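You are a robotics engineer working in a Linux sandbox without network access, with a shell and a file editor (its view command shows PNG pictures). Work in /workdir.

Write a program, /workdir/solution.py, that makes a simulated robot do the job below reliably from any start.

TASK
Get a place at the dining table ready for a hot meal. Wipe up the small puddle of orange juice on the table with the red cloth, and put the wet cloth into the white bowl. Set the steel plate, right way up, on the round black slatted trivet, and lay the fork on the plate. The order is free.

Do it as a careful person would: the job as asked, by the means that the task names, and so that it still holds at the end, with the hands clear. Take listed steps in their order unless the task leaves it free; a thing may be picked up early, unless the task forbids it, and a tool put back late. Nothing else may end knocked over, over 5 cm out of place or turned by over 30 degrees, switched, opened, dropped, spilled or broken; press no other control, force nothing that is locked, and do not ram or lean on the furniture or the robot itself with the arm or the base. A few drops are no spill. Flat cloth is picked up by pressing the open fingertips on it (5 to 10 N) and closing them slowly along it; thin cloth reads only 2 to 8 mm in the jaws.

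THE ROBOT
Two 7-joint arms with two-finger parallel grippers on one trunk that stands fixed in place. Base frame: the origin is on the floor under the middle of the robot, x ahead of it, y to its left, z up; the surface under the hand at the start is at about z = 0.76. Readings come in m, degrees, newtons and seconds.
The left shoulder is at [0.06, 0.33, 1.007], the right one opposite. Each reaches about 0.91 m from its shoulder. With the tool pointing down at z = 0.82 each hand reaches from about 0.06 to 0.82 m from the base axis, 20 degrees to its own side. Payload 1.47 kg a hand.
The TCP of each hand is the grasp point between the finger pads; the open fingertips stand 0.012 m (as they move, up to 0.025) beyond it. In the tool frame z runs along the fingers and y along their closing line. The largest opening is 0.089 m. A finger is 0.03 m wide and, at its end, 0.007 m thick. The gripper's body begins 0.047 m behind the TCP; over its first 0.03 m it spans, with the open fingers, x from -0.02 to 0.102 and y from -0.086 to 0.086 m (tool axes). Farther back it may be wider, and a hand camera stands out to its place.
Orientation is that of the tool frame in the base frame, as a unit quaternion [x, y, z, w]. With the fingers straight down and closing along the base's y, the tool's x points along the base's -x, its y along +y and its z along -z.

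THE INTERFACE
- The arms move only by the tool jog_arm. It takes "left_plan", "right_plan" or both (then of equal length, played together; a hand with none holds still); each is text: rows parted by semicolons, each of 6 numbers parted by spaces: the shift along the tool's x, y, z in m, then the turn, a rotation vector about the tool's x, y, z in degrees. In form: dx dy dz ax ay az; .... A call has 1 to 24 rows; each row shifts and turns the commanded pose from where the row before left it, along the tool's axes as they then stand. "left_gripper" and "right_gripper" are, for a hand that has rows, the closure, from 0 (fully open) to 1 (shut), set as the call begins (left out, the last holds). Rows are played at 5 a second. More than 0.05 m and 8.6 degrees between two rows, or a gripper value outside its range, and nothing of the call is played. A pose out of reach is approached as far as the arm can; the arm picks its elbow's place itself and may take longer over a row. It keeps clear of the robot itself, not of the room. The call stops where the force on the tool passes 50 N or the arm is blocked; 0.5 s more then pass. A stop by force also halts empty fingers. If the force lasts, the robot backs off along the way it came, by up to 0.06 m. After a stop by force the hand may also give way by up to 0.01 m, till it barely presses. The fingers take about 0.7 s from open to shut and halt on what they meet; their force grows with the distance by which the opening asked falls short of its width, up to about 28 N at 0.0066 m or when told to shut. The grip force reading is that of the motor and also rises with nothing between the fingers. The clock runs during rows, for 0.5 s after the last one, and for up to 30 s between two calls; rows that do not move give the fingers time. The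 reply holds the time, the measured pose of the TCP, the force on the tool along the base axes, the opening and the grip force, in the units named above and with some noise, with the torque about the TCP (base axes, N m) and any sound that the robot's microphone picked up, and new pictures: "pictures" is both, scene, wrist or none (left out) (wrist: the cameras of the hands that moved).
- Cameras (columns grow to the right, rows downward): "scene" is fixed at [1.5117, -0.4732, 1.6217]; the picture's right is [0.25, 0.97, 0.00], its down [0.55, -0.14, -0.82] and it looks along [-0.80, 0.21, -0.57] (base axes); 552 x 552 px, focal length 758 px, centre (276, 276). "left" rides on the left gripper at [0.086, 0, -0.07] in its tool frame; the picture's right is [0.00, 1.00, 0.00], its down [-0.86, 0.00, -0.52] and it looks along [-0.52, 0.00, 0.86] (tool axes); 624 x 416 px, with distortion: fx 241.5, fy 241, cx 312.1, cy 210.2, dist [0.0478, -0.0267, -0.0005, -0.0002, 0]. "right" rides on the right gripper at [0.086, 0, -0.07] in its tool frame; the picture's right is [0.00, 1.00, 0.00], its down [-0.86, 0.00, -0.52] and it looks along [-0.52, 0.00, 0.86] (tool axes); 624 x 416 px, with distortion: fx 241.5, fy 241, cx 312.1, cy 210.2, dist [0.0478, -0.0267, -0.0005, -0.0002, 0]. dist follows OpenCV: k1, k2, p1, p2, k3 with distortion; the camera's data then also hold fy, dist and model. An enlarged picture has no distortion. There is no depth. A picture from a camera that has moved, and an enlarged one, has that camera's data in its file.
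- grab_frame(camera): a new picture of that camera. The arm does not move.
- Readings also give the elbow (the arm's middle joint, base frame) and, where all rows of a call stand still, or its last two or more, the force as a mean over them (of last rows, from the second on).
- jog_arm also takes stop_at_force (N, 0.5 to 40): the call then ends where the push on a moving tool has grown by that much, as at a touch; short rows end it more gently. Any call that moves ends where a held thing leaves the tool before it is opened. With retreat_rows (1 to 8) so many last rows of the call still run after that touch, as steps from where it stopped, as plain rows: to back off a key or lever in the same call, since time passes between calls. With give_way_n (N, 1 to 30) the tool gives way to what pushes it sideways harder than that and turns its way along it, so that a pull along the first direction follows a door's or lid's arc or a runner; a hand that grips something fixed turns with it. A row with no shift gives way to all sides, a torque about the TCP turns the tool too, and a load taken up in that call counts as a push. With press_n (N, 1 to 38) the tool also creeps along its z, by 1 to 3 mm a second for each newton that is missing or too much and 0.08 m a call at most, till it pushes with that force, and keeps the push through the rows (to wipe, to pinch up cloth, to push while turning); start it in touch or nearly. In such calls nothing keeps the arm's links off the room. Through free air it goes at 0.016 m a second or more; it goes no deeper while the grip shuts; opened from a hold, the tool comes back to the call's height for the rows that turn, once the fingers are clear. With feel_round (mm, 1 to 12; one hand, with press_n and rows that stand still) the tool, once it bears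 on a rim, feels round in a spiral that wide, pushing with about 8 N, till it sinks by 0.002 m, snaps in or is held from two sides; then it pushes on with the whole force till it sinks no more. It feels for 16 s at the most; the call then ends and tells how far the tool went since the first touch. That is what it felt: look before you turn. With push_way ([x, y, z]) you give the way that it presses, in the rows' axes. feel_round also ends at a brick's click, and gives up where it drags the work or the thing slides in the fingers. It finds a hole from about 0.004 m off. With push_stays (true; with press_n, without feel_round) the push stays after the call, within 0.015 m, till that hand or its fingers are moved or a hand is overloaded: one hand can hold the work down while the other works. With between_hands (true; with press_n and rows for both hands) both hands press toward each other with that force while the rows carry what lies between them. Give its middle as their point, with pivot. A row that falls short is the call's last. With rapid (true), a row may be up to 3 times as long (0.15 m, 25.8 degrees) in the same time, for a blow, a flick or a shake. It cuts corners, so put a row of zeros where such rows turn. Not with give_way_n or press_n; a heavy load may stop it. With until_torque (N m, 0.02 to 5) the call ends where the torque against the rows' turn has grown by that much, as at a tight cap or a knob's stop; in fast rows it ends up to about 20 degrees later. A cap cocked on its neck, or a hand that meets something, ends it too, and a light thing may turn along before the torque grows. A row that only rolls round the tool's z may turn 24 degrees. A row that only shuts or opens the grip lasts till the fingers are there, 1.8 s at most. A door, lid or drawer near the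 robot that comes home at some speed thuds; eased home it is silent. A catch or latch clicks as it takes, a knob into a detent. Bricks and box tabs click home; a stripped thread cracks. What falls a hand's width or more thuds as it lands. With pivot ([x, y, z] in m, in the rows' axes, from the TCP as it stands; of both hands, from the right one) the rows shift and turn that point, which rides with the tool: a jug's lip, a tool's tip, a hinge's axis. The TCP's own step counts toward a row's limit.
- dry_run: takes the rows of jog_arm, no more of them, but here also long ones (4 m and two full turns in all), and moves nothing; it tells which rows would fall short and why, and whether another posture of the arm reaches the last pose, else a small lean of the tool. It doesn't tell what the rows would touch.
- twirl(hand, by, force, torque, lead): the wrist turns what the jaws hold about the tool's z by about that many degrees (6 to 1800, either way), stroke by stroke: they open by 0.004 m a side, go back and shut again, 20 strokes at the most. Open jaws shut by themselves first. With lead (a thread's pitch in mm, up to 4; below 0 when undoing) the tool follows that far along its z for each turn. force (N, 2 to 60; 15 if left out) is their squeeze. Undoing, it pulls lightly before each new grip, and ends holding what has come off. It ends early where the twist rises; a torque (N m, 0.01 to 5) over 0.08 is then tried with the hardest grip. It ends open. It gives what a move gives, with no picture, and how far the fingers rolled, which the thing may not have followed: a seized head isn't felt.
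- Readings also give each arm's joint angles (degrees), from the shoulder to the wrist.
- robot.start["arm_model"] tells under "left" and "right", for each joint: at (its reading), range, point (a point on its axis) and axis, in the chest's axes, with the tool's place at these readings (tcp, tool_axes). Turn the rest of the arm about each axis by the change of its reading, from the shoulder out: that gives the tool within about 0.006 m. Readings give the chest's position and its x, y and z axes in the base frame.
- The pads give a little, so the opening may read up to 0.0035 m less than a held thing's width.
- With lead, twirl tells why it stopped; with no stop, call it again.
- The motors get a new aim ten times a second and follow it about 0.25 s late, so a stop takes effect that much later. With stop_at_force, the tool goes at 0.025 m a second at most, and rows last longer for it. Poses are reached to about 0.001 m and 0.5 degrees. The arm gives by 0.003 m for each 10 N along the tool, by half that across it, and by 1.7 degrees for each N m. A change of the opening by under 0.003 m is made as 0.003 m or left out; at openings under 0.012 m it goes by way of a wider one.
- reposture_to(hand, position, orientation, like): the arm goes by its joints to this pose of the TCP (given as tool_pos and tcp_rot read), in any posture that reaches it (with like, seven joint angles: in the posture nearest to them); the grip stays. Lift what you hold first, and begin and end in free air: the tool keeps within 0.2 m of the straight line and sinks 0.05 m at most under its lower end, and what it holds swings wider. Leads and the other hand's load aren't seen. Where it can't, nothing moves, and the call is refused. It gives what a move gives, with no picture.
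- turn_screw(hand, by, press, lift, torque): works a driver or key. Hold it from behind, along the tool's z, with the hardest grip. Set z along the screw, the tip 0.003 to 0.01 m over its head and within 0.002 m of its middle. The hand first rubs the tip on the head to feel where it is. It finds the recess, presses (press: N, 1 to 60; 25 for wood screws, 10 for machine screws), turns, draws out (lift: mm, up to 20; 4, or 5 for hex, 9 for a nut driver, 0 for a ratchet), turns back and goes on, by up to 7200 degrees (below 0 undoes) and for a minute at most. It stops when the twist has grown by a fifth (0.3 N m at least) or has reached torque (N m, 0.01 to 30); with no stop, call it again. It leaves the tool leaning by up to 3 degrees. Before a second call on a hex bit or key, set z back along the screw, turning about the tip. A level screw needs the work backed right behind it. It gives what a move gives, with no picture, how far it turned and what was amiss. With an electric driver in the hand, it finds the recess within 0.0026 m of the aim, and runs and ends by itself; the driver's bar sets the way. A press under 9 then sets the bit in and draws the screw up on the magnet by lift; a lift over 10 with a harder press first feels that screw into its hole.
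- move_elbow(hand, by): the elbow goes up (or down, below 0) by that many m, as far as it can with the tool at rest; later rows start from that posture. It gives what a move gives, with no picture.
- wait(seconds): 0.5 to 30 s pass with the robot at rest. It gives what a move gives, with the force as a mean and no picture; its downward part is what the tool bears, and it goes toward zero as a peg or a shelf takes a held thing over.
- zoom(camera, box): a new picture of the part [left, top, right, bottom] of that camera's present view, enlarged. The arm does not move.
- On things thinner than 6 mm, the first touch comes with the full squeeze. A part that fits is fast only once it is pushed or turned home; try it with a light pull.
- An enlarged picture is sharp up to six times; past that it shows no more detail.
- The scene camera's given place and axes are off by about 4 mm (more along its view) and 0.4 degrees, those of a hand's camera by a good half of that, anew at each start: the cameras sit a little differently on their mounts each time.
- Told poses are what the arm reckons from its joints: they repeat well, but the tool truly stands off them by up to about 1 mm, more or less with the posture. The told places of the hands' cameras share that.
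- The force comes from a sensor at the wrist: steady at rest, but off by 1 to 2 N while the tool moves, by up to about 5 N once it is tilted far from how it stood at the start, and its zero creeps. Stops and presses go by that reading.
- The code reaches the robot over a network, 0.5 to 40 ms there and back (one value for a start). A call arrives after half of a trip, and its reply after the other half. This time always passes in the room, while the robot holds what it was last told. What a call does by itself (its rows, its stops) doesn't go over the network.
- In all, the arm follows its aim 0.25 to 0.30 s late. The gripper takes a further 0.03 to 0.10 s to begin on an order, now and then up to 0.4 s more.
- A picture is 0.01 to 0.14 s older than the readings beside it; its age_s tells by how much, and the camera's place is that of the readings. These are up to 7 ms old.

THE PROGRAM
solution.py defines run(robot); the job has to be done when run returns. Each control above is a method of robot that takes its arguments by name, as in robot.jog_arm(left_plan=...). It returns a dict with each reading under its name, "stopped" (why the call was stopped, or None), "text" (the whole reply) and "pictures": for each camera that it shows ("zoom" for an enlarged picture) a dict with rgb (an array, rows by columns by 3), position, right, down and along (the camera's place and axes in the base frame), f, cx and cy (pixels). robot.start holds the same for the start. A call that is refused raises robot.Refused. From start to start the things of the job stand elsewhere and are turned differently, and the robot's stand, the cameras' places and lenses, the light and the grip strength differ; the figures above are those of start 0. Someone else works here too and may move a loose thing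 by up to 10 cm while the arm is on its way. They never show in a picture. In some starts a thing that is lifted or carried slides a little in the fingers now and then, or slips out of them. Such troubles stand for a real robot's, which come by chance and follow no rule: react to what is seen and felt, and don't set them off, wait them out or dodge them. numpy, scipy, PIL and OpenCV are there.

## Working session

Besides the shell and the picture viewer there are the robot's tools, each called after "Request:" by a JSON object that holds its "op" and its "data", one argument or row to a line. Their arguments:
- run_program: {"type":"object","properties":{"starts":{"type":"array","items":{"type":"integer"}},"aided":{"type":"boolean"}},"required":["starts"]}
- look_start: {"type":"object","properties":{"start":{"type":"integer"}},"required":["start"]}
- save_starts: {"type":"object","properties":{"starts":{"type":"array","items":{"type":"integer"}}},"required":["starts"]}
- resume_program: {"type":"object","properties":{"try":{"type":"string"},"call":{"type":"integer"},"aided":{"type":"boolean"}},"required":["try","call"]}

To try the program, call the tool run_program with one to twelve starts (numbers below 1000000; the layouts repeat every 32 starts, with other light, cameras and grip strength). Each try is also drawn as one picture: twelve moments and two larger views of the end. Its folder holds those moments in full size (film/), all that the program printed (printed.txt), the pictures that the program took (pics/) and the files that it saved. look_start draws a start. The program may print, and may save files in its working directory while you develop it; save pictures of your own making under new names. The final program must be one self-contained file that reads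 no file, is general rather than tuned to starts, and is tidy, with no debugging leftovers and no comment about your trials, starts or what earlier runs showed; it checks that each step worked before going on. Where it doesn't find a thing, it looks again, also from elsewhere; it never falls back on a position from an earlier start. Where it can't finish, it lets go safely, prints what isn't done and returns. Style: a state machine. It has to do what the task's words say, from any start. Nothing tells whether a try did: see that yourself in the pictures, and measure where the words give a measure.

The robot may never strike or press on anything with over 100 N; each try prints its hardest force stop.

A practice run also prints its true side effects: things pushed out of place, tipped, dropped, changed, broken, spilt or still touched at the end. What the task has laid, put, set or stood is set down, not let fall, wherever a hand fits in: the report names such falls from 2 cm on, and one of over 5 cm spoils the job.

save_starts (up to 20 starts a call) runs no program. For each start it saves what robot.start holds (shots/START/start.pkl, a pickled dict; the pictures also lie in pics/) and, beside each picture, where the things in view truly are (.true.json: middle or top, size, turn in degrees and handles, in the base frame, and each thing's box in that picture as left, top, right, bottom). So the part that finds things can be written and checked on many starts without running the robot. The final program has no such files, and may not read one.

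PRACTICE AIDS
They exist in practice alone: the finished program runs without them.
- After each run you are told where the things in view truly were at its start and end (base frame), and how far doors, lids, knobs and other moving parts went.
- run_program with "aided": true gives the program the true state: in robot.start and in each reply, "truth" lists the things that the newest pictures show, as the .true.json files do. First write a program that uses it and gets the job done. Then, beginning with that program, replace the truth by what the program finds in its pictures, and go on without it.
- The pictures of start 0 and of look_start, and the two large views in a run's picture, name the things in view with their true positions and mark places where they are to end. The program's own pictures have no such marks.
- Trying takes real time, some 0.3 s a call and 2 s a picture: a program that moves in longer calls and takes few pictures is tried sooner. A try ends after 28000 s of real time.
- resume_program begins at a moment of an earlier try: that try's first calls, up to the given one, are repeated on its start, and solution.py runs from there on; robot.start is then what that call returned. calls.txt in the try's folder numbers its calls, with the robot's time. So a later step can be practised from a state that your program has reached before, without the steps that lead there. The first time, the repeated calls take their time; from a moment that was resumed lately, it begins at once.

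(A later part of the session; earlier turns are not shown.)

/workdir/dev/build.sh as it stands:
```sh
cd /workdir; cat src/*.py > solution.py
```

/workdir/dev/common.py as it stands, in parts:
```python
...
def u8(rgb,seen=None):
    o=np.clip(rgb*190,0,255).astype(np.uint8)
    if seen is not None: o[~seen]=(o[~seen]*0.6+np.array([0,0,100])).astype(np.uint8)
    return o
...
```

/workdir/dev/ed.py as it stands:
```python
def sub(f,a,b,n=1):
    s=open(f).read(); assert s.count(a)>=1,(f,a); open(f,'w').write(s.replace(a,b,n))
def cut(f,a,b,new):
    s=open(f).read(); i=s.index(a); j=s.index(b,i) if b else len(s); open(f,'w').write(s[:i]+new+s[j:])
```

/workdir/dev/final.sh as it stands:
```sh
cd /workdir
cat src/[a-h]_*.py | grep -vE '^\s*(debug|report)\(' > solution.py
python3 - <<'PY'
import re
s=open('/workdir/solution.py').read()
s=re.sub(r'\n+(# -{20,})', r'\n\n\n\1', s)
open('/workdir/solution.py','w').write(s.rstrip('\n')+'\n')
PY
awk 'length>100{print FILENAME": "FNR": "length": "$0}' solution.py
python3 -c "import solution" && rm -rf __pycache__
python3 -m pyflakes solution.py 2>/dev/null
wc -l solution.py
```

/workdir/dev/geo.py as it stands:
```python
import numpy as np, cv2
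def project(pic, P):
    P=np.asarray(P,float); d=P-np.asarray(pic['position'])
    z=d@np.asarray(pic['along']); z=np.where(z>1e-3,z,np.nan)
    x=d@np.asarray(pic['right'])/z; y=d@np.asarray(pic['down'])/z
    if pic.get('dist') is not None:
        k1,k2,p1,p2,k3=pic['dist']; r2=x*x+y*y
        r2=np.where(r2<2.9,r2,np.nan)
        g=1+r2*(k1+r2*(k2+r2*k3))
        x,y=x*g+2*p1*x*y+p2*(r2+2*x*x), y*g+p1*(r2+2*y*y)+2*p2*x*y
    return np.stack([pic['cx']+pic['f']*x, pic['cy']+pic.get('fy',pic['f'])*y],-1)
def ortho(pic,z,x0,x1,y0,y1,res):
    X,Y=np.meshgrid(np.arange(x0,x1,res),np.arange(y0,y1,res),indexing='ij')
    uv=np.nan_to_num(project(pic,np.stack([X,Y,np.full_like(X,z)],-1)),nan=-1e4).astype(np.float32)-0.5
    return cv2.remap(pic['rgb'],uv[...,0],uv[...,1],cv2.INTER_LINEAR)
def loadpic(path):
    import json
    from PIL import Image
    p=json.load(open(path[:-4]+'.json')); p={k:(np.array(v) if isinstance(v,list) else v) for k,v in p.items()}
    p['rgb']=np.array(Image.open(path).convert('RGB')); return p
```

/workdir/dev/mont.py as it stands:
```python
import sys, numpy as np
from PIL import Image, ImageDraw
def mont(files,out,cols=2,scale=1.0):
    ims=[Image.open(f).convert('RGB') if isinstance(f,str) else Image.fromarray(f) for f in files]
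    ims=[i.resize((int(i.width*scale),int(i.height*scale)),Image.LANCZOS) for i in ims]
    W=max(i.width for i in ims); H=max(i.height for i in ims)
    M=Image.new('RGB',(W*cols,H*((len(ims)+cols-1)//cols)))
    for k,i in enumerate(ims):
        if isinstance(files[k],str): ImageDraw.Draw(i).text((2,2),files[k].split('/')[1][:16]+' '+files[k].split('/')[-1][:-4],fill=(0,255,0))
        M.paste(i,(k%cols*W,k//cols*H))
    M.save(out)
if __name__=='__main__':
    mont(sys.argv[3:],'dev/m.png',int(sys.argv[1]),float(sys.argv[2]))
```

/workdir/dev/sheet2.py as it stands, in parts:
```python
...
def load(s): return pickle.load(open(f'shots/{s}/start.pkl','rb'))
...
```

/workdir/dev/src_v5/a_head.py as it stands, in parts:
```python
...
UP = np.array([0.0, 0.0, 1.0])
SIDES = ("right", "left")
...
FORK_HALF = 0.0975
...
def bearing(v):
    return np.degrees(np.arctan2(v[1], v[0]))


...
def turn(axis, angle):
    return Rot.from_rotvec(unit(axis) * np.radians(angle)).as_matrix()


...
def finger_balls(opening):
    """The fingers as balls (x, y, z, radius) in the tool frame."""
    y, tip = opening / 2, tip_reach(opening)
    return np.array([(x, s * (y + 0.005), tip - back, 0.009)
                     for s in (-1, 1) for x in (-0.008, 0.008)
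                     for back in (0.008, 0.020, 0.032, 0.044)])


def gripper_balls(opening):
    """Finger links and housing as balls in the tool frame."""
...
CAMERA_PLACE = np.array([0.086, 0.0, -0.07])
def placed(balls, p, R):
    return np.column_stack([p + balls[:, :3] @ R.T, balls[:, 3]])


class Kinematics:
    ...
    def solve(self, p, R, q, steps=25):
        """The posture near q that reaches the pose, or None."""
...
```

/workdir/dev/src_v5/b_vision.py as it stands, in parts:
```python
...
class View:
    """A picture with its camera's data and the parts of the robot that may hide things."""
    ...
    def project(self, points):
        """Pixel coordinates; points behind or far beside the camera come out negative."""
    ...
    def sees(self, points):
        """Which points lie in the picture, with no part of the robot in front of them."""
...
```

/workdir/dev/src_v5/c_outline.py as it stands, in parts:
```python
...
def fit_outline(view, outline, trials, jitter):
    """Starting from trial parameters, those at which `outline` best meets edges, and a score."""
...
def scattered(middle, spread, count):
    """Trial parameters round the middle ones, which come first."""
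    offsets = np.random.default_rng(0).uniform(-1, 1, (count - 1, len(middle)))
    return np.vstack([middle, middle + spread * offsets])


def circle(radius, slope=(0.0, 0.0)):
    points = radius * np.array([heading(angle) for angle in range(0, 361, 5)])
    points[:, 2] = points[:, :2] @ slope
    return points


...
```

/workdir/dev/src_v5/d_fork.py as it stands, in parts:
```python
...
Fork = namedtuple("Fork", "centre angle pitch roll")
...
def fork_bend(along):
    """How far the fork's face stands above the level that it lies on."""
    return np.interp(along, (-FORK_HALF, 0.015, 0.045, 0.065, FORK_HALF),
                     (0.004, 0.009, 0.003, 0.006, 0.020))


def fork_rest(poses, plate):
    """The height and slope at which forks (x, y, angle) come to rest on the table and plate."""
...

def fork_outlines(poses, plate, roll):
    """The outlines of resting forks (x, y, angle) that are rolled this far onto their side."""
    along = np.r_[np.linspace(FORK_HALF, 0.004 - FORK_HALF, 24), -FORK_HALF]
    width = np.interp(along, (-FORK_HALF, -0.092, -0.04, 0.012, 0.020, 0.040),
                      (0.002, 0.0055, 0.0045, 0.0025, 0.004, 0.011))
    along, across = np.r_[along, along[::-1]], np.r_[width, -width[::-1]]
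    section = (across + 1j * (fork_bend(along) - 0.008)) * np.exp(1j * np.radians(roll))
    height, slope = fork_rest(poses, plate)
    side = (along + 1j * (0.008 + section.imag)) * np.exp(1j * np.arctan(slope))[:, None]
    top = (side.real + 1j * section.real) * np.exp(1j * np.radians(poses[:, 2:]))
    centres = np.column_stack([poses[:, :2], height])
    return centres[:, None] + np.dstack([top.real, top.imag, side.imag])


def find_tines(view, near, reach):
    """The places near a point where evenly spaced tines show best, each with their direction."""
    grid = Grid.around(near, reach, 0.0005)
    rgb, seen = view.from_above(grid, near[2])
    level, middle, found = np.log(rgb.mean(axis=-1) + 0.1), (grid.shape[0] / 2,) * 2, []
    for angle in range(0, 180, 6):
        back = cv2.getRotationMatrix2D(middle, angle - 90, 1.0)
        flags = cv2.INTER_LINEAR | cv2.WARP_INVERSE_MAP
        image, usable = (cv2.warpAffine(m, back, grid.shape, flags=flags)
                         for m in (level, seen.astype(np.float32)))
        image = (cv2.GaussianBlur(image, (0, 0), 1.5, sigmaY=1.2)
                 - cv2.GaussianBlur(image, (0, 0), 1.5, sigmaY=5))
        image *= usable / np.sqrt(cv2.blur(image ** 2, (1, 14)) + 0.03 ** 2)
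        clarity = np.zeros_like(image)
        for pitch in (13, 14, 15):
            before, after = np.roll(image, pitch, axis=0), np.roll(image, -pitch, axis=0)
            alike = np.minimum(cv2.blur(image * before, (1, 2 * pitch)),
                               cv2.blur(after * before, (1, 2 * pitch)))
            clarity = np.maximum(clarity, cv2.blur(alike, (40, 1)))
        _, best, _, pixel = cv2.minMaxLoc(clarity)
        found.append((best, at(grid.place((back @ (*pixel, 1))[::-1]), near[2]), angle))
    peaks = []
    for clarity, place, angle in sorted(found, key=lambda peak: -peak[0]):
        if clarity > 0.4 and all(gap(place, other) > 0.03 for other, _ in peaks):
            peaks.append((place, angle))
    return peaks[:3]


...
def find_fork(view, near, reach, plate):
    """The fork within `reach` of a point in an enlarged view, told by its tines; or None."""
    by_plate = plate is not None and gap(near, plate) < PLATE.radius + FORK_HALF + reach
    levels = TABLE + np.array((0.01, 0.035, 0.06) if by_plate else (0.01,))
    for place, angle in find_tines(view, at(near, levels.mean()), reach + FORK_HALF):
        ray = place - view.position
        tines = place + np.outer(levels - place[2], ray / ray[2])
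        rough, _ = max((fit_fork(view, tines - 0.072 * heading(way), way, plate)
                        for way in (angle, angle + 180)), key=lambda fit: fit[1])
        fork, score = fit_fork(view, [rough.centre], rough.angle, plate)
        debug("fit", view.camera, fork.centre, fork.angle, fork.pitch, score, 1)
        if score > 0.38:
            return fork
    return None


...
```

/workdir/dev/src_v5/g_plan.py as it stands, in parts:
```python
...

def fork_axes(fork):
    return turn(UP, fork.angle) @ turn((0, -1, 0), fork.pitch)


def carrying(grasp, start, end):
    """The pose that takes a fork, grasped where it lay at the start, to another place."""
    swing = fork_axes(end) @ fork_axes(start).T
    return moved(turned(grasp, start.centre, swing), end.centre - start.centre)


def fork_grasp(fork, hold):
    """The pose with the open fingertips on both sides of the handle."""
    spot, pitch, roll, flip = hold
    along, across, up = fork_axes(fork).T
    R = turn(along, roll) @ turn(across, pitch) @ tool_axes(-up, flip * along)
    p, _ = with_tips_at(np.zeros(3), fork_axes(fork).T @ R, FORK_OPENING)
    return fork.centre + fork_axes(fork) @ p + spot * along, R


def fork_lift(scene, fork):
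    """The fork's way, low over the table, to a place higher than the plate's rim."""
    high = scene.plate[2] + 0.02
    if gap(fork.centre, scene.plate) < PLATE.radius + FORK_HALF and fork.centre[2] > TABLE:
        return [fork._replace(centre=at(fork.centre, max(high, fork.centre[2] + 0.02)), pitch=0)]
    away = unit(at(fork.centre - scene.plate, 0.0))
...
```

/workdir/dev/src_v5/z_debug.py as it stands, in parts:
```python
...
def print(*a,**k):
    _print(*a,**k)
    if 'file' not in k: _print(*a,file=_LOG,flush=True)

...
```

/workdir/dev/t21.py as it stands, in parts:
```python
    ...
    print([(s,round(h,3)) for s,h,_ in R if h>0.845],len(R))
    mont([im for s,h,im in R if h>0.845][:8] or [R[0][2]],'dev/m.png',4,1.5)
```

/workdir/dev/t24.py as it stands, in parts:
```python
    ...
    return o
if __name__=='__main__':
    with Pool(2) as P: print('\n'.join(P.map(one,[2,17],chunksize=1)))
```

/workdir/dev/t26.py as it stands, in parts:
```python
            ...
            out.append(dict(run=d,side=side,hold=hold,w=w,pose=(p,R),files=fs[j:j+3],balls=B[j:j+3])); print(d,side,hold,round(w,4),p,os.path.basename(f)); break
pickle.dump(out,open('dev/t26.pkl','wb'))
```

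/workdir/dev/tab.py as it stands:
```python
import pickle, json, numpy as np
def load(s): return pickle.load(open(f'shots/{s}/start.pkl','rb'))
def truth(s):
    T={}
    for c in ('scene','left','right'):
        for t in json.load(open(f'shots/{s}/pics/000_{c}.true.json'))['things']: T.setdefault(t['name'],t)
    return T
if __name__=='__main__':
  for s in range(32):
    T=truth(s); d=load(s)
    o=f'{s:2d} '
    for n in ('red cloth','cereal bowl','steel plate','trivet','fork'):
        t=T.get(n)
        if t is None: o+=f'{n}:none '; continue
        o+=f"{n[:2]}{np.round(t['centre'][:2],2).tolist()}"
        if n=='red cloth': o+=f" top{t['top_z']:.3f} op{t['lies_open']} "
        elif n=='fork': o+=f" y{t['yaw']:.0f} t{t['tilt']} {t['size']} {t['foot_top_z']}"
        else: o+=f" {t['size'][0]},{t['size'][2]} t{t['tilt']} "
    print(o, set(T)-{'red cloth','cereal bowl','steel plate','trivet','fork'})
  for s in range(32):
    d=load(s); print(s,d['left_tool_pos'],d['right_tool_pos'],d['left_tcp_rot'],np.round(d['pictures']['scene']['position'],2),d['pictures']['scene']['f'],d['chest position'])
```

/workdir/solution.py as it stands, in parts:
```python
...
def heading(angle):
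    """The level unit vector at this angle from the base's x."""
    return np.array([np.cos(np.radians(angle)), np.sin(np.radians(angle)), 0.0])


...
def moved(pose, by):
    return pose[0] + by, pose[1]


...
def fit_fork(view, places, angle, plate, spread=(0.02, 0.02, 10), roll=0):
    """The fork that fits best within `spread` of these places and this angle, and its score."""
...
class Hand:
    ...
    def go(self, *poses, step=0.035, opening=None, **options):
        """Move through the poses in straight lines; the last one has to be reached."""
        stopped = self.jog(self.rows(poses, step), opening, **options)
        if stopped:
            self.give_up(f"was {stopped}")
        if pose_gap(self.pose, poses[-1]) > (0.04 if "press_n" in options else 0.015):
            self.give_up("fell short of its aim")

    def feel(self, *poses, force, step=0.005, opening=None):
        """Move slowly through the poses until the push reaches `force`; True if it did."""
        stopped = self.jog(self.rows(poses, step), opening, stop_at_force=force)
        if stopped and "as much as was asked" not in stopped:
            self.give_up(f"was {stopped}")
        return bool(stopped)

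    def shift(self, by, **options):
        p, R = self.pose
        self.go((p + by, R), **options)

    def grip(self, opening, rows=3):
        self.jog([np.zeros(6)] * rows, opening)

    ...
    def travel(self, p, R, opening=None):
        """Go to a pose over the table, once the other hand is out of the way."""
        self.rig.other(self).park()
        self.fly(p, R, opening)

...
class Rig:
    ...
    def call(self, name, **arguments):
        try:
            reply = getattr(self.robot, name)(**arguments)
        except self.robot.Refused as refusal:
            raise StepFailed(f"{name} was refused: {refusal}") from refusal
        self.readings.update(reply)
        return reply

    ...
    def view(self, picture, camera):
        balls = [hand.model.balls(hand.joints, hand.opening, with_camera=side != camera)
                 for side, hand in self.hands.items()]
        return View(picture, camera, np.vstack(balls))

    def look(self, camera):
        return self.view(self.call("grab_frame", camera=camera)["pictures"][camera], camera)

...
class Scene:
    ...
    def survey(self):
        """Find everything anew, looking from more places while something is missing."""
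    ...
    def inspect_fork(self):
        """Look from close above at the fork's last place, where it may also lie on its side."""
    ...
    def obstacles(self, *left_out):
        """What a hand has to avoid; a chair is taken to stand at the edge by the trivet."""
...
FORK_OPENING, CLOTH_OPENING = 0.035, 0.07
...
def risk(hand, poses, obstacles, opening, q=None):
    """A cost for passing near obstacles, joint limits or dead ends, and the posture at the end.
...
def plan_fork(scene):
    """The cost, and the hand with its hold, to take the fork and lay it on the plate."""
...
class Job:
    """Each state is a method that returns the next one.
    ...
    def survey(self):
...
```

```bash
cd /workdir && python3 - <<'E'
exec(open('dev/ed.py').read())
f='src/d_fork.py'
cut(f,'def fork_outlines(','def find_tines(','''def fork_axes(fork):
    return turn(UP, fork.angle) @ turn((0, -1, 0), fork.pitch)


def fork_shape(roll):
    """The outline of a fork that is rolled this far onto its side: along, across and up."""
    along = np.r_[np.linspace(FORK_HALF, 0.004 - FORK_HALF, 24), -FORK_HALF]
    width = np.interp(along, (-FORK_HALF, -0.092, -0.04, 0.012, 0.020, 0.040),
                      (0.002, 0.0055, 0.0045, 0.0025, 0.004, 0.011))
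    along, across = np.r_[along, along[::-1]], np.r_[width, -width[::-1]]
    section = (across + 1j * (fork_bend(along) - 0.008)) * np.exp(1j * np.radians(roll))
    return along, section.real, 0.008 + section.imag


def fork_outlines(poses, plate, roll):
    """The outlines of forks (x, y, angle) at rest."""
    (along, across, up), (height, slope) = fork_shape(roll), fork_rest(poses, plate)
    side = (along + 1j * up) * np.exp(1j * np.arctan(slope))[:, None]
    top = (side.real + 1j * across) * np.exp(1j * np.radians(poses[:, 2:]))
    centres = np.column_stack([poses[:, :2], height])
    return centres[:, None] + np.dstack([top.real, top.imag, side.imag])


''')
sub('src/g_plan.py','''def fork_axes(fork):
    return turn(UP, fork.angle) @ turn((0, -1, 0), fork.pitch)


''','')
E
cat > dev/t27.py <<'E'
from common import *
import pickle
D=pickle.load(open('dev/t26.pkl','rb'))
def expected(pose,hold):
    f0=Fork(np.zeros(3),0,0,0); p0,R0=fork_grasp(f0,hold); p,R=pose
    A=R@R0.T; c=p-A@p0
    return Fork(c,bearing(A[:,0]),np.degrees(np.arcsin(A[2,0])),0), c+A@np.array([hold[0],0,0.004])
def cases():
    for e in D:
        i=SIDES.index(e['side'])
        if not e['files'][i].endswith(e['side']+'.png'): continue
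        hold=e['hold'] if len(e['hold'])==4 else (-0.008,*e['hold'])
        v=View(loadpic(e['files'][i]),*e['balls'][i])
        yield e['run'][5:],hold,v,*expected(e['pose'],hold)
    for f,hold in (('runs/033_start333/pics/070_left.png',(-0.008,24,0,-1)),('runs/038_start333/pics/072_left.png',(-0.008,24,0,-1)),('runs/033_start339/pics/067_left.png',(-0.008,0,0,-1))):
        c=loadpic(f); y=c['right']; M=np.array([[-0.86,-0.52],[-0.52,0.86]]); 
        xz=np.linalg.solve(M,np.array([c['down'],c['along']])); R=Rot.from_matrix(np.column_stack([xz[0],y,xz[1]])).as_matrix(); p=c['position']-R@CAMERA_PLACE
        hold=(hold[0],min((0,12,-12,24,-24),key=lambda a:abs(expected((p,R),(hold[0],a,0,hold[3]))[0].pitch)),0,hold[3])
        v=View(c,'left',placed(np.vstack([finger_balls(0.009),gripper_balls(0.009)]),p,R))
        yield f[5:17],hold,v,*expected((p,R),hold)
def draw(v,outs,name):
    im=u8(v.rgb).copy()
    for o,col in outs:
        s=v.sees(o)
        for q,k in zip(v.project(o),s): cv2.circle(im,tuple(int(x) for x in q),1,col if k else (0,0,255),-1)
    im=im[:,200:424].copy(); cv2.putText(im,name,(2,410),0,0.45,(0,255,0),1); return im
if __name__=='__main__':
    ims=[]
    for name,hold,v,fork,pivot in cases():
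        o=fork.centre+np.column_stack(fork_shape(0))@fork_axes(fork).T
        ims.append(draw(v,[(o,(255,0,0))],f'{name[4:]} {hold[1:]}'))
    mont(ims[:6]+ims[18:25]+ims[-3:],'dev/m.png',8,1.0)
E
python3 dev/t27.py
```

```text
(no output)
```

View /workdir/dev/m.png

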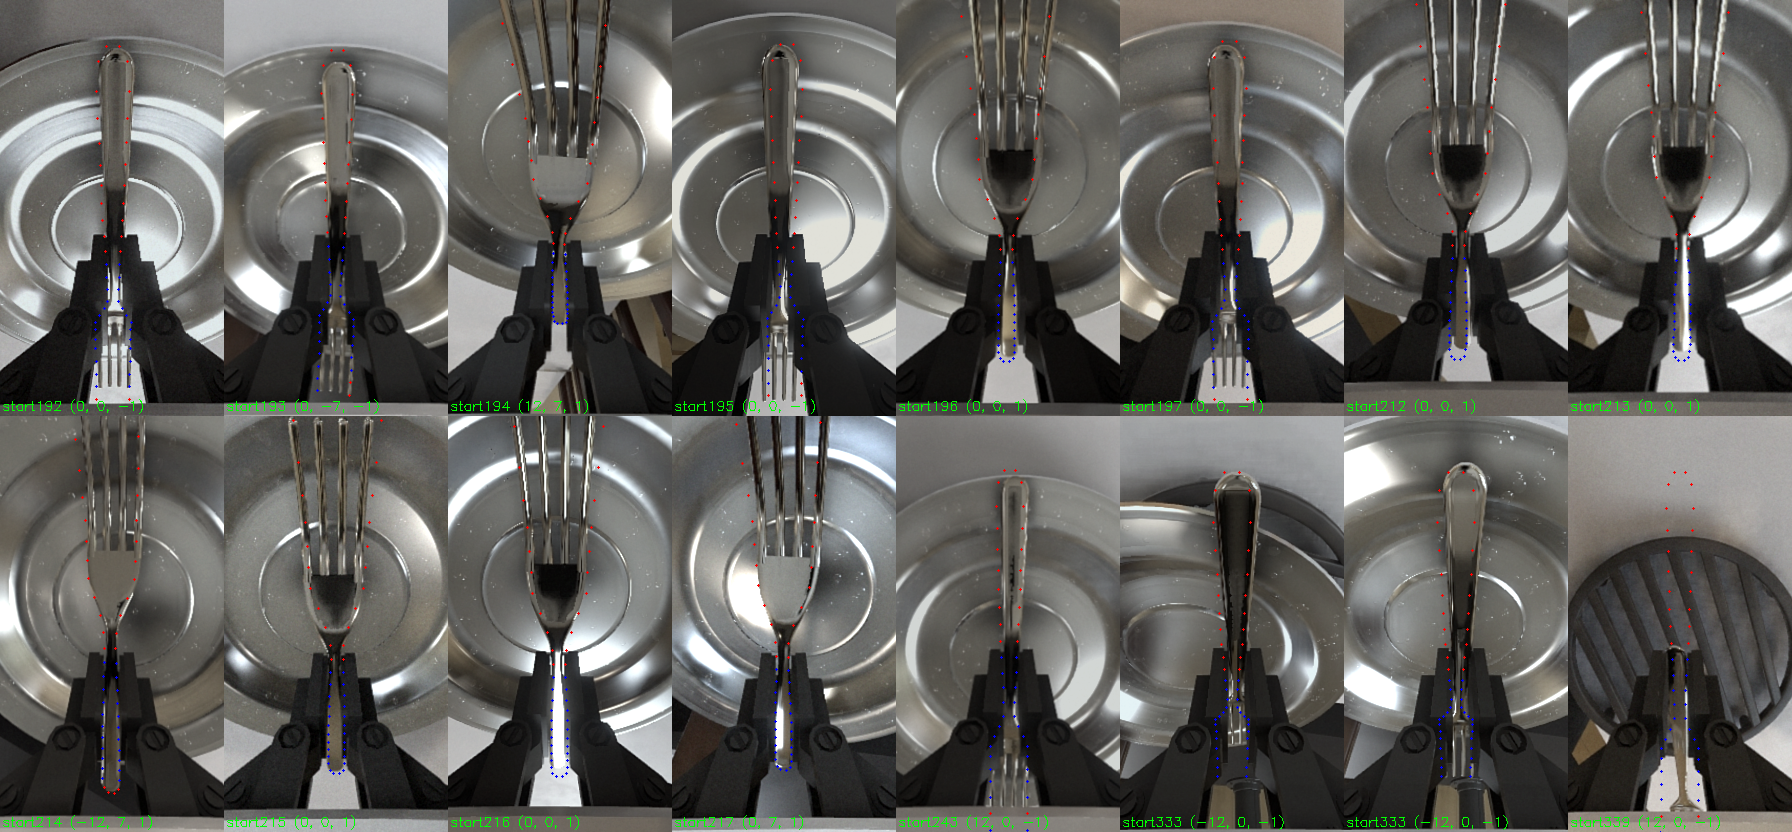

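```bash
cd /workdir && cat > dev/t28.py <<'E'
from t27 import *
def shape2():
    along = np.r_[np.linspace(FORK_HALF, 0.006 - FORK_HALF, 36), 0.002-FORK_HALF,-FORK_HALF]
    width = np.interp(along, (-FORK_HALF,-0.0955, -0.0915, -0.04, 0.012, 0.020, 0.040,0.05,FORK_HALF),
                      (0.0015,0.0043, 0.006, 0.0045, 0.0025, 0.004, 0.0115,0.012,0.0115))
    along, across = np.r_[along, along[::-1]], np.r_[width, -width[::-1]]
    return np.column_stack([along,across,fork_bend(along)])
def fit_held_fork(view,fork,pivot,shape,spread):
    axes=fork_axes(fork); local=shape-(pivot-fork.centre)@axes
    def outlines(t):
        pts=local+t[:,None,:3]
        side=(pts[...,0]+1j*pts[...,2])*np.exp(1j*np.radians(t[:,3:]))
        return pivot+np.dstack([side.real,pts[...,1],side.imag])@axes.T
    v=copy.copy(view); v.balls=[]
    best,score=fit_outline(v,outlines,scattered(np.zeros(4),np.array(spread),4000),np.array([0.002,0.0005,0.0005,1.5]))
    return best,score,outlines(best[None])[0]
if __name__=='__main__':
    ims=[]
    for name,hold,v,fork,pivot in cases():
        r=[fit_held_fork(v,fork,pivot,s,(0.03,0.002,0.002,35)) for s in (np.column_stack(fork_shape(0)),shape2())]
        print(name,hold,*[f'| {b[0]*1000:5.1f} {b[1]*1000:4.1f} {b[2]*1000:4.1f} {b[3]:5.1f}  s {s:.2f}' for b,s,_ in r])
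        ims.append(draw(v,[(r[1][2],(255,0,0))],f'{name[4:]} {hold[1:]}'))
    mont(ims[:6]+ims[18:25]+ims[-3:],'dev/m.png',8,1.0)
E
time python3 dev/t28.py
```

```text
016_start192 (-0.008, 0, 0, -1) |   0.6  1.4 -2.3  -6.3  s 0.60 | -17.4  1.2 -2.5  -9.1  s 0.56
016_start193 (-0.008, 0, -7, -1) |   2.9  0.7  1.0   5.6  s 0.49 |  34.1  1.4  0.5   2.9  s 0.46
016_start194 (-0.008, 12, 7, 1) | -15.6  0.2  2.4  -4.5  s 0.58 | -16.7 -0.7  0.4  -4.5  s 0.63
016_start195 (-0.008, 0, 0, -1) |  21.6 -3.2  0.3   0.2  s 0.54 |  14.6 -2.5 -0.8  -1.5  s 0.49
016_start196 (-0.008, 0, 0, 1) | -30.8 -1.3 -2.2  14.6  s 0.61 | -27.2 -1.7 -1.6  13.9  s 0.58
016_start197 (-0.008, 0, 0, -1) |   0.3 -1.0 -1.4   6.6  s 0.54 |   8.9 -1.2 -0.2  18.1  s 0.52
016_start198 (-0.008, 0, 0, 1) |   2.2 -0.4 -0.2   2.4  s 0.67 |  -3.3 -1.4 -2.3  -5.2  s 0.57
016_start199 (-0.008, 12, 0, 1) |  -6.9  1.7  2.4 -22.2  s 0.63 | -10.5  1.2 -0.9 -25.5  s 0.66
017_start200 (-0.008, 0, 0, 1) |   0.6  1.5 -2.5   1.8  s 0.67 | -28.4  2.6  1.3  12.4  s 0.53
017_start201 (-0.008, -12, 7, 1) |  -7.9 -0.7  2.9   3.4  s 0.64 |  -6.9 -0.3  0.0   1.5  s 0.68
017_start202 (-0.008, -12, 0, -1) |  29.1  0.4 -0.5  19.6  s 0.47 |  26.6  0.4  1.2  20.9  s 0.50
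017_start203 (-0.008, -12, 0, -1) |  -0.6 -0.0 -1.3  -0.8  s 0.50 |  -4.6 -0.0 -2.3  31.6  s 0.51
017_start204 (-0.008, -12, 7, 1) |  -7.2 -1.5 -2.2   3.4  s 0.64 |  -1.7 -2.2  2.6   4.0  s 0.67
017_start205 (-0.008, 0, -7, 1) | -30.7 -1.4  0.4   9.5  s 0.53 |  -5.0  1.1 -0.8  -4.0  s 0.48
017_start206 (-0.008, 12, -7, -1) |   2.7 -0.3  1.8   3.7  s 0.56 |  -4.2 -1.3 -0.8  11.0  s 0.53
017_start207 (-0.008, 0, 0, -1) |  27.4  0.4 -1.3  -7.5  s 0.55 |   4.4  0.5 -0.3  38.2  s 0.58
017_start208 (-0.008, 0, 0, -1) |  12.6  1.8 -2.5   6.3  s 0.48 |  17.0  1.6  0.9   1.7  s 0.39
017_start210 (-0.008, 0, 0, 1) |   1.4  0.1 -1.9 -11.7  s 0.60 |  -0.7  1.5 -1.3 -12.1  s 0.57
018_start212 (-0.008, 0, 0, 1) | -19.6  2.7 -1.0  20.7  s 0.45 | -23.5  3.0 -1.2  20.0  s 0.43
018_start213 (-0.008, 0, 0, 1) |   2.6  0.3 -1.6  -6.6  s 0.59 |  -3.7 -0.2 -1.8 -11.4  s 0.56
018_start214 (-0.008, -12, 7, 1) |  -2.6 -0.2  1.0   2.6  s 0.64 |  -3.9  0.3 -2.8   0.6  s 0.65
018_start215 (-0.008, 0, 0, 1) |   5.9  1.1 -0.7  -0.9  s 0.64 |   5.5  1.1 -0.6  -1.3  s 0.55
018_start216 (-0.008, 0, 0, 1) |  -3.3  1.1 -2.4  -3.3  s 0.65 |  -3.0  0.9 -2.5  -7.4  s 0.61
018_start217 (-0.008, 0, 7, 1) |  -0.6  0.3 -1.5  -5.5  s 0.68 |   6.0  0.8  1.0  -2.0  s 0.62
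018_start243 (-0.008, 12, 0, -1) | -10.3  1.4  2.4  25.9  s 0.67 |  -8.4  1.6 -1.4  19.9  s 0.58
023_start218 (-0.008, 0, 0, 1) |   0.2  1.3 -0.2  -3.5  s 0.71 |  -5.1  1.8  0.6 -16.4  s 0.61
023_start219 (-0.008, -12, 0, 1) |  -1.5 -0.7 -0.4   3.3  s 0.66 |   1.4 -0.8 -2.3  -3.5  s 0.64
023_start220 (-0.008, 0, 0, -1) |  11.5 -1.8 -1.8  -2.7  s 0.55 |   3.8 -1.6 -0.6   2.3  s 0.56
023_start221 (-0.008, 0, 7, 1) |   1.6  1.1 -1.3  -2.3  s 0.71 |  -3.3 -0.2 -1.8  -1.6  s 0.66
023_start222 (-0.008, 0, 0, 1) |  14.1 -0.1 -1.7   7.9  s 0.63 | -23.7 -0.5  1.7  17.5  s 0.49
023_start223 (-0.008, 12, 0, 1) | -18.0 -2.8  0.0   1.6  s 0.58 | -17.8 -3.1  0.5  -7.6  s 0.57
023_start226 (-0.008, 24, 7, 1) | -14.7 -1.0 -1.6  -7.1  s 0.78 |  -6.8 -0.0  0.5  -7.5  s 0.76
024_start211 (-0.008, -12, 0, -1) |  30.2 -2.8 -2.3  -1.3  s 0.58 |  21.7 -3.8 -0.2  -4.9  s 0.59
029_start21 (-0.008, 12, 7, 1) | -29.0 -2.1 -2.7  18.8  s 0.45 | -26.1 -0.0 -3.7  20.7  s 0.45
029_start30 (-0.008, 12, 7, 1) |  -3.4 -3.4 -2.1  13.3  s 0.44 |   4.2 -2.1 -2.1  13.6  s 0.43
030_start2 (-0.008, 24, 7, 1) |   0.0  0.0  0.0   0.0  s 0.00 |   0.0  0.0  0.0   0.0  s 0.00
033_start333 (-0.008, -12, 0, -1) |   1.7  0.1 -1.8  14.6  s 0.45 |  -0.8  1.0 -0.3  38.5  s 0.61
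038_start333 (-0.008, -12, 0, -1) |  32.8  2.1  1.5  10.4  s 0.46 |  30.2  1.8 -0.4  21.2  s 0.54
033_start339 (-0.008, 12, 0, -1) |  13.5 -3.2 -3.1 -32.0  s 0.38 |  11.2 -1.4 -2.7 -31.7  s 0.33
real	0m10.247s
user	0m9.116s
sys	0m0.812s
```

```bash
cd /workdir && for d in runs/01[5-9]* runs/023* runs/027* runs/033*; do [ -f $d/printed.txt ] && grep -B1 -E "left the tool|not in the grip|no longer|does not sit" $d/printed.txt | grep -v '^--' | paste - - | sed "s|^|$(basename $d) |" | sed 's/  */ /g' | cut -c1-170; done | grep -v start339
```

```text
016_start197 53.8 s take_fork	 the right arm was stopped in row 5 (right hand): the held thing left the tool; the commanded pose is now the measured one
017_start201 117.5 s stow_cloth	 the bowl is no longer where it was
017_start204 7.5 s take_plate	 the plate is not in the grip (0.0000 m)
017_start211 117.2 s take_fork	 the left arm was stopped in row 6 (left hand): the held thing left the tool; the commanded pose is now the measured one
017_start211 168.0 s lay_fork	 the left arm was stopped in row 6 (left hand): the held thing left the tool; the commanded pose is now the measured one
017_start211 188.6 s take_fork	 the fork is no longer where it was
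017_start211 207.7 s take_fork	 the fork is no longer where it was
018_start215 7.8 s take_plate	 the right arm was stopped in row 3 (right hand): the held thing left the tool; the commanded pose is now the measured one
018_start241 78.5 s take_fork	 the fork is not in the grip (0.0000 m)
018_start241 115.3 s take_fork	 the fork is not in the grip (0.0000 m)
018_start241 151.9 s take_fork	 the right arm was stopped in row 3 (right hand): the held thing left the tool; the commanded pose is now the measured one
018_start241 191.8 s take_fork	 the right arm was stopped in row 3 (right hand): the held thing left the tool; the commanded pose is now the measured one
018_start241 229.6 s take_fork	 the right arm was stopped in row 3 (right hand): the held thing left the tool; the commanded pose is now the measured one
023_start218 42.8 s take_fork	 the right arm was stopped in row 7 (right hand): the held thing left the tool; the commanded pose is now the measured one
023_start218 73.5 s take_fork	 the right arm was stopped in row 7 (right hand): the held thing left the tool; the commanded pose is now the measured one
023_start219 7.0 s take_plate	 the plate is no longer where it was
023_start219 27.4 s take_plate	 the plate is no longer where it was
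023_start219 47.4 s take_plate	 the plate is no longer where it was
023_start219 66.7 s take_plate	 the plate is no longer where it was
023_start219 86.2 s take_plate	 the plate is no longer where it was
023_start219 106.1 s take_plate	 the plate is no longer where it was
023_start219 126.1 s take_plate	 the plate is no longer where it was
023_start223 53.3 s take_fork	 the right arm was stopped in row 10 (right hand): the held thing left the tool; the commanded pose is now the measured one
027_start320 44.7 s take_fork	 the fork is not in the grip (0.0000 m)
027_start328 41.1 s take_fork	 the left arm was stopped in row 8 (left hand): the held thing left the tool; the commanded pose is now the measured one
027_start329 42.2 s take_fork	 the fork is not in the grip (0.0000 m)
```

```bash
cd /workdir && sh dev/build.sh && cat >> solution.py <<'E'

def run(robot):
    job=Job(robot); s=job.scene; s.survey(); s.inspect_fork(); fork=s.fork
    cost,(hand,hold)=plan_fork(s)
    rng=np.random.default_rng(int(abs(fork.angle)*100))
    obst=s.obstacles('fork'); holds=[hold]
    cand=[(sp,p,r,f) for sp in (-0.008,-0.04,-0.075) for p in (0,24,-24,34,-34,12,-12) for r in (0,13,-13) for f in (1,-1)]
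    for i in rng.permutation(len(cand)):
        h=cand[i]; g=fork_grasp(fork,h)
        if h[3]!=holds[-1][3] and len(holds)<3 and risk(hand,[moved(g,0.07*UP),g],obst,FORK_OPENING)[0]<3: holds.append(h)
    out=[]
    for hold in holds:
      try:
        hand.travel(*moved(fork_grasp(fork,hold),0.07*UP),opening=FORK_OPENING)
        for spot in dict.fromkeys([hold[0],-0.008,0.012,0.03,-0.03,-0.05,-0.08]):
            hand.go(moved(fork_grasp(fork,hold),0.07*UP),opening=FORK_OPENING)
            seen,score=fit_fork(job.rig.look(hand.side),[fork.centre],fork.angle,s.plate)
            if score>0.45: fork=seen
            belief=fork._replace(centre=fork.centre+(spot-hold[0])*heading(fork.angle))
            g=fork_grasp(belief,hold)
            hand.go(moved(g,0.025*UP)); hand.feel(moved(g,-0.005*UP),force=3); hand.grip(0.018); hand.feel(moved(g,-0.006*UP),force=3,step=0.002); hand.grip(0.0)
            r=job.rig.call('grab_frame',camera=hand.side); t=r['truth']; t=t['things'] if isinstance(t,dict) else t
            v=job.rig.view(r['pictures'][hand.side],hand.side)
            out.append(dict(pic=v.data,balls=v.balls,side=hand.side,hold=hold,belief=tuple(belief),pose=hand.pose,w=hand.opening,plate=s.plate,truth=[x for x in t if x['name']=='fork']))
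            pickle.dump(out,open('seat.pkl','wb'))
            hand.grip(FORK_OPENING); hand.shift(0.03*UP)
      except StepFailed as e:
        print(e); hand.grip(FORK_OPENING); hand.shift(0.05*UP)
    print(len(out))
E
```

```text
(no output)
```

Request:
{"op": "run_program", "data": {
  "starts": [339,333,320,326,218,220],
  "aided": true
}}

```text
start 339: the program ran to its end; ended at 246 s after 209 calls; force stops 0; side effects: none; picture: runs/039_start339/film.png
truly, at the start (base frame, m): red cloth middle [0.908, -0.151, 0.773], its own corners [[0.857, -0.02, 0.763], [0.831, -0.169, 0.766], [0.851, -0.243, 0.783], [0.966, -0.049, 0.781]], 51% lying open; cereal bowl middle [0.65, -0.29, 0.794], turned -90.0 degrees; steel plate middle [0.395, -0.141, 0.774], turned 162.0 degrees; trivet middle [0.37, 0.17, 0.769], turned -90.0 degrees; fork middle [0.706, 0.086, 0.771], turned 176.0 degrees; lid middle [0.749, 0.274, 0.771], turned -44.0 degrees
truly, at the end (base frame, m): red cloth middle [0.908, -0.151, 0.773], its own corners [[0.857, -0.02, 0.763], [0.831, -0.169, 0.766], [0.851, -0.243, 0.783], [0.966, -0.049, 0.781]], 51% lying open; cereal bowl middle [0.65, -0.29, 0.794], turned -90.0 degrees; steel plate middle [0.395, -0.141, 0.774], turned 162.0 degrees; trivet middle [0.37, 0.17, 0.769], turned -90.0 degrees; fork middle [0.708, 0.106, 0.771], turned -171.0 degrees; lid middle [0.749, 0.274, 0.771], turned -44.0 degrees; toothpick middle [0.765, 0.286, 0.765], turned -133.0 degrees; toothpick tube middle [0.763, 0.289, 0.771], turned -44.0 degrees; bag of snacks middle [0.797, 0.404, 0.792]
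the left arm was stopped in row 3 (left hand): the arm was blocked (upper arm on something outside); the commanded pose is now the measured one
the left arm was stopped in row 2 (left hand): the arm was blocked (upper arm on something outside); the commanded pose is now the measured one
18

start 333: the program ran to its end; ended at 252 s after 221 calls; force stops 0; side effects: none; picture: runs/039_start333/film.png
truly, at the start (base frame, m): red cloth middle [0.908, -0.151, 0.773], its own corners [[0.857, -0.02, 0.763], [0.831, -0.169, 0.766], [0.851, -0.243, 0.783], [0.966, -0.049, 0.781]], 51% lying open; cereal bowl middle [0.65, -0.29, 0.794], turned -90.0 degrees; steel plate middle [0.423, -0.149, 0.774], turned -144.0 degrees; trivet middle [0.37, 0.17, 0.769], turned -90.0 degrees; fork middle [0.584, 0.103, 0.771], turned -164.0 degrees
truly, at the end (base frame, m): red cloth middle [0.908, -0.151, 0.773], its own corners [[0.857, -0.02, 0.763], [0.831, -0.169, 0.766], [0.851, -0.243, 0.783], [0.966, -0.049, 0.781]], 51% lying open; cereal bowl middle [0.65, -0.29, 0.794], turned -90.0 degrees; steel plate middle [0.423, -0.149, 0.774], turned -144.0 degrees; trivet middle [0.37, 0.17, 0.769], turned -90.0 degrees; fork middle [0.574, 0.072, 0.771], turned -157.0 degrees; lid middle [0.749, 0.274, 0.771], turned -44.0 degrees; toothpick tube middle [0.763, 0.289, 0.771], turned -44.0 degrees; bag of snacks middle [0.797, 0.404, 0.792]
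20

start 320: the program ran to its end; ended at 239 s after 212 calls; force stops 0; side effects: none; picture: runs/039_start320/film.png
truly, at the start (base frame, m): red cloth middle [0.677, -0.536, 0.773], its own corners [[0.733, -0.408, 0.763], [0.609, -0.495, 0.766], [0.572, -0.561, 0.783], [0.79, -0.505, 0.781]], 51% lying open; cereal bowl middle [0.396, -0.452, 0.794], turned -135.0 degrees; steel plate middle [0.356, -0.151, 0.774], turned -43.0 degrees; trivet middle [0.523, 0.071, 0.769], turned -135.0 degrees; fork middle [0.618, -0.15, 0.771], turned -118.0 degrees
truly, at the end (base frame, m): red cloth middle [0.677, -0.536, 0.773], its own corners [[0.733, -0.408, 0.763], [0.609, -0.495, 0.766], [0.572, -0.561, 0.783], [0.79, -0.505, 0.781]], 51% lying open; cereal bowl middle [0.396, -0.452, 0.794], turned -135.0 degrees; steel plate middle [0.356, -0.151, 0.774], turned -43.0 degrees; trivet middle [0.523, 0.071, 0.769], turned -135.0 degrees; fork middle [0.618, -0.156, 0.762], turned -147.0 degrees; lid middle [0.865, -0.123, 0.771], turned -89.0 degrees; toothpick tube middle [0.885, -0.122, 0.771], turned -89.0 degrees; bag of snacks middle [0.99, -0.065, 0.792]
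19

start 326: the program ran to its end; ended at 264 s after 213 calls; force stops 0; side effects: none; picture: runs/039_start326/film.png
truly, at the start (base frame, m): red cloth middle [0.908, -0.201, 0.773], its own corners [[0.857, -0.07, 0.763], [0.831, -0.219, 0.766], [0.851, -0.293, 0.783], [0.966, -0.099, 0.781]], 51% lying open; cereal bowl middle [0.65, -0.34, 0.794], turned -90.0 degrees; steel plate middle [0.414, -0.243, 0.774], turned 172.0 degrees; trivet middle [0.37, 0.12, 0.769], turned -90.0 degrees; fork middle [0.619, 0.047, 0.771], turned -171.0 degrees
truly, at the end (base frame, m): red cloth middle [0.908, -0.201, 0.773], its own corners [[0.857, -0.07, 0.763], [0.831, -0.219, 0.766], [0.851, -0.293, 0.783], [0.966, -0.099, 0.781]], 51% lying open; cereal bowl middle [0.65, -0.34, 0.794], turned -90.0 degrees; steel plate middle [0.414, -0.243, 0.774], turned 172.0 degrees; trivet middle [0.37, 0.12, 0.769], turned -90.0 degrees; fork middle [0.585, -0.007, 0.771], turned -165.0 degrees; lid middle [0.749, 0.224, 0.771], turned -44.0 degrees; toothpick tube middle [0.763, 0.239, 0.771], turned -44.0 degrees; bag of snacks middle [0.797, 0.354, 0.792]
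19

start 218: the program ran to its end; ended at 238 s after 211 calls; force stops 0; side effects: none; picture: runs/039_start218/film.png
truly, at the start (base frame, m): red cloth middle [0.908, -0.151, 0.773], its own corners [[0.857, -0.02, 0.763], [0.831, -0.169, 0.766], [0.851, -0.242, 0.783], [0.966, -0.049, 0.781]], 51% lying open; cereal bowl middle [0.65, -0.29, 0.794], turned -90.0 degrees; steel plate middle [0.396, -0.114, 0.774], turned 104.0 degrees; trivet middle [0.37, 0.17, 0.769], turned -90.0 degrees; fork middle [0.63, -0.058, 0.771], turned 92.0 degrees
truly, at the end (base frame, m): red cloth middle [0.908, -0.151, 0.773], its own corners [[0.857, -0.02, 0.763], [0.831, -0.169, 0.766], [0.851, -0.242, 0.783], [0.966, -0.049, 0.781]], 51% lying open; cereal bowl middle [0.65, -0.29, 0.794], turned -90.0 degrees; steel plate middle [0.396, -0.114, 0.774], turned 104.0 degrees; trivet middle [0.37, 0.17, 0.769], turned -90.0 degrees; fork middle [0.662, -0.059, 0.771], turned 88.0 degrees; spoon middle [0.926, -0.375, 0.768], turned 90.0 degrees; lid middle [0.749, 0.274, 0.771], turned -44.0 degrees; toothpick tube middle [0.763, 0.289, 0.771], turned -44.0 degrees
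19

start 220: the program ran to its end; ended at 266 s after 221 calls; force stops 0; side effects: none; picture: runs/039_start220/film.png
truly, at the start (base frame, m): red cloth middle [0.677, -0.536, 0.773], its own corners [[0.733, -0.408, 0.763], [0.609, -0.495, 0.766], [0.572, -0.561, 0.783], [0.79, -0.505, 0.781]], 51% lying open; cereal bowl middle [0.396, -0.452, 0.794], turned -135.0 degrees; steel plate middle [0.303, -0.217, 0.774], turned 75.0 degrees; trivet middle [0.523, 0.071, 0.769], turned -135.0 degrees; fork middle [0.743, -0.281, 0.771], turned 126.0 degrees
truly, at the end (base frame, m): red cloth middle [0.677, -0.536, 0.773], its own corners [[0.733, -0.408, 0.763], [0.609, -0.495, 0.766], [0.572, -0.561, 0.783], [0.79, -0.505, 0.781]], 51% lying open; cereal bowl middle [0.396, -0.452, 0.794], turned -135.0 degrees; steel plate middle [0.303, -0.217, 0.774], turned 75.0 degrees; trivet middle [0.523, 0.071, 0.769], turned -135.0 degrees; fork middle [0.869, -0.294, 0.771], turned 158.0 degrees; lid middle [0.865, -0.123, 0.771], turned -89.0 degrees; toothpick tube middle [0.885, -0.122, 0.771], turned -89.0 degrees; bag of snacks middle [0.99, -0.065, 0.792]; spoon middle [1.132, -0.467, 0.768], turned 50.0 degrees; spoon middle [0.531, -0.708, 0.768], turned 45.0 degrees
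20
```

```bash
cd /workdir && sh dev/final.sh; cat > dev/t29.py <<'E'
from common import *
import pickle
def seats():
    for f in sorted(glob.glob('runs/039*/seat.pkl')):
        for i,e in enumerate(pickle.load(open(f,'rb'))):
            if not e['truth']: continue
            t=e['truth'][0]; fork=Fork(*e['belief']); d=np.array(t['centre'])-fork.centre
            e['true']=d@heading(fork.angle); e['side_off']=d@heading(fork.angle+90); e['dyaw']=(t['yaw']-fork.angle+180)%360-180; e['tz']=t['centre'][2]; e['tilt']=t['tilt']
            yield f'{f[14:17]}/{i}',e,View(e['pic'],e['side'],e['balls']),fork
def draw(v,outs,name):
    im=u8(v.rgb).copy()
    for o,col in outs:
        s=v.sees(o)
        for q,k in zip(v.project(o),s): cv2.circle(im,tuple(int(x) for x in q),1,col if k else (0,0,255),-1)
    im=im[:,230:394].copy(); cv2.putText(im,name,(2,410),0,0.4,(0,255,0),1); return im
if __name__=='__main__':
    ims=[]
    for name,e,v,fork in seats():
        if name[:3] in('333',) or name[:3]=='220' and len(ims)<30:
            ims.append(draw(v,[(fork_outlines(np.array([[*fork.centre[:2],fork.angle]]),None,0)[0],(255,0,0))],f"{name} {e['true']*1000:.0f} {e['hold'][1:]}"))
    mont(ims[:30],'dev/m.png',10,1.0)
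E
python3 dev/t29.py
```

```text
1717 solution.py
```

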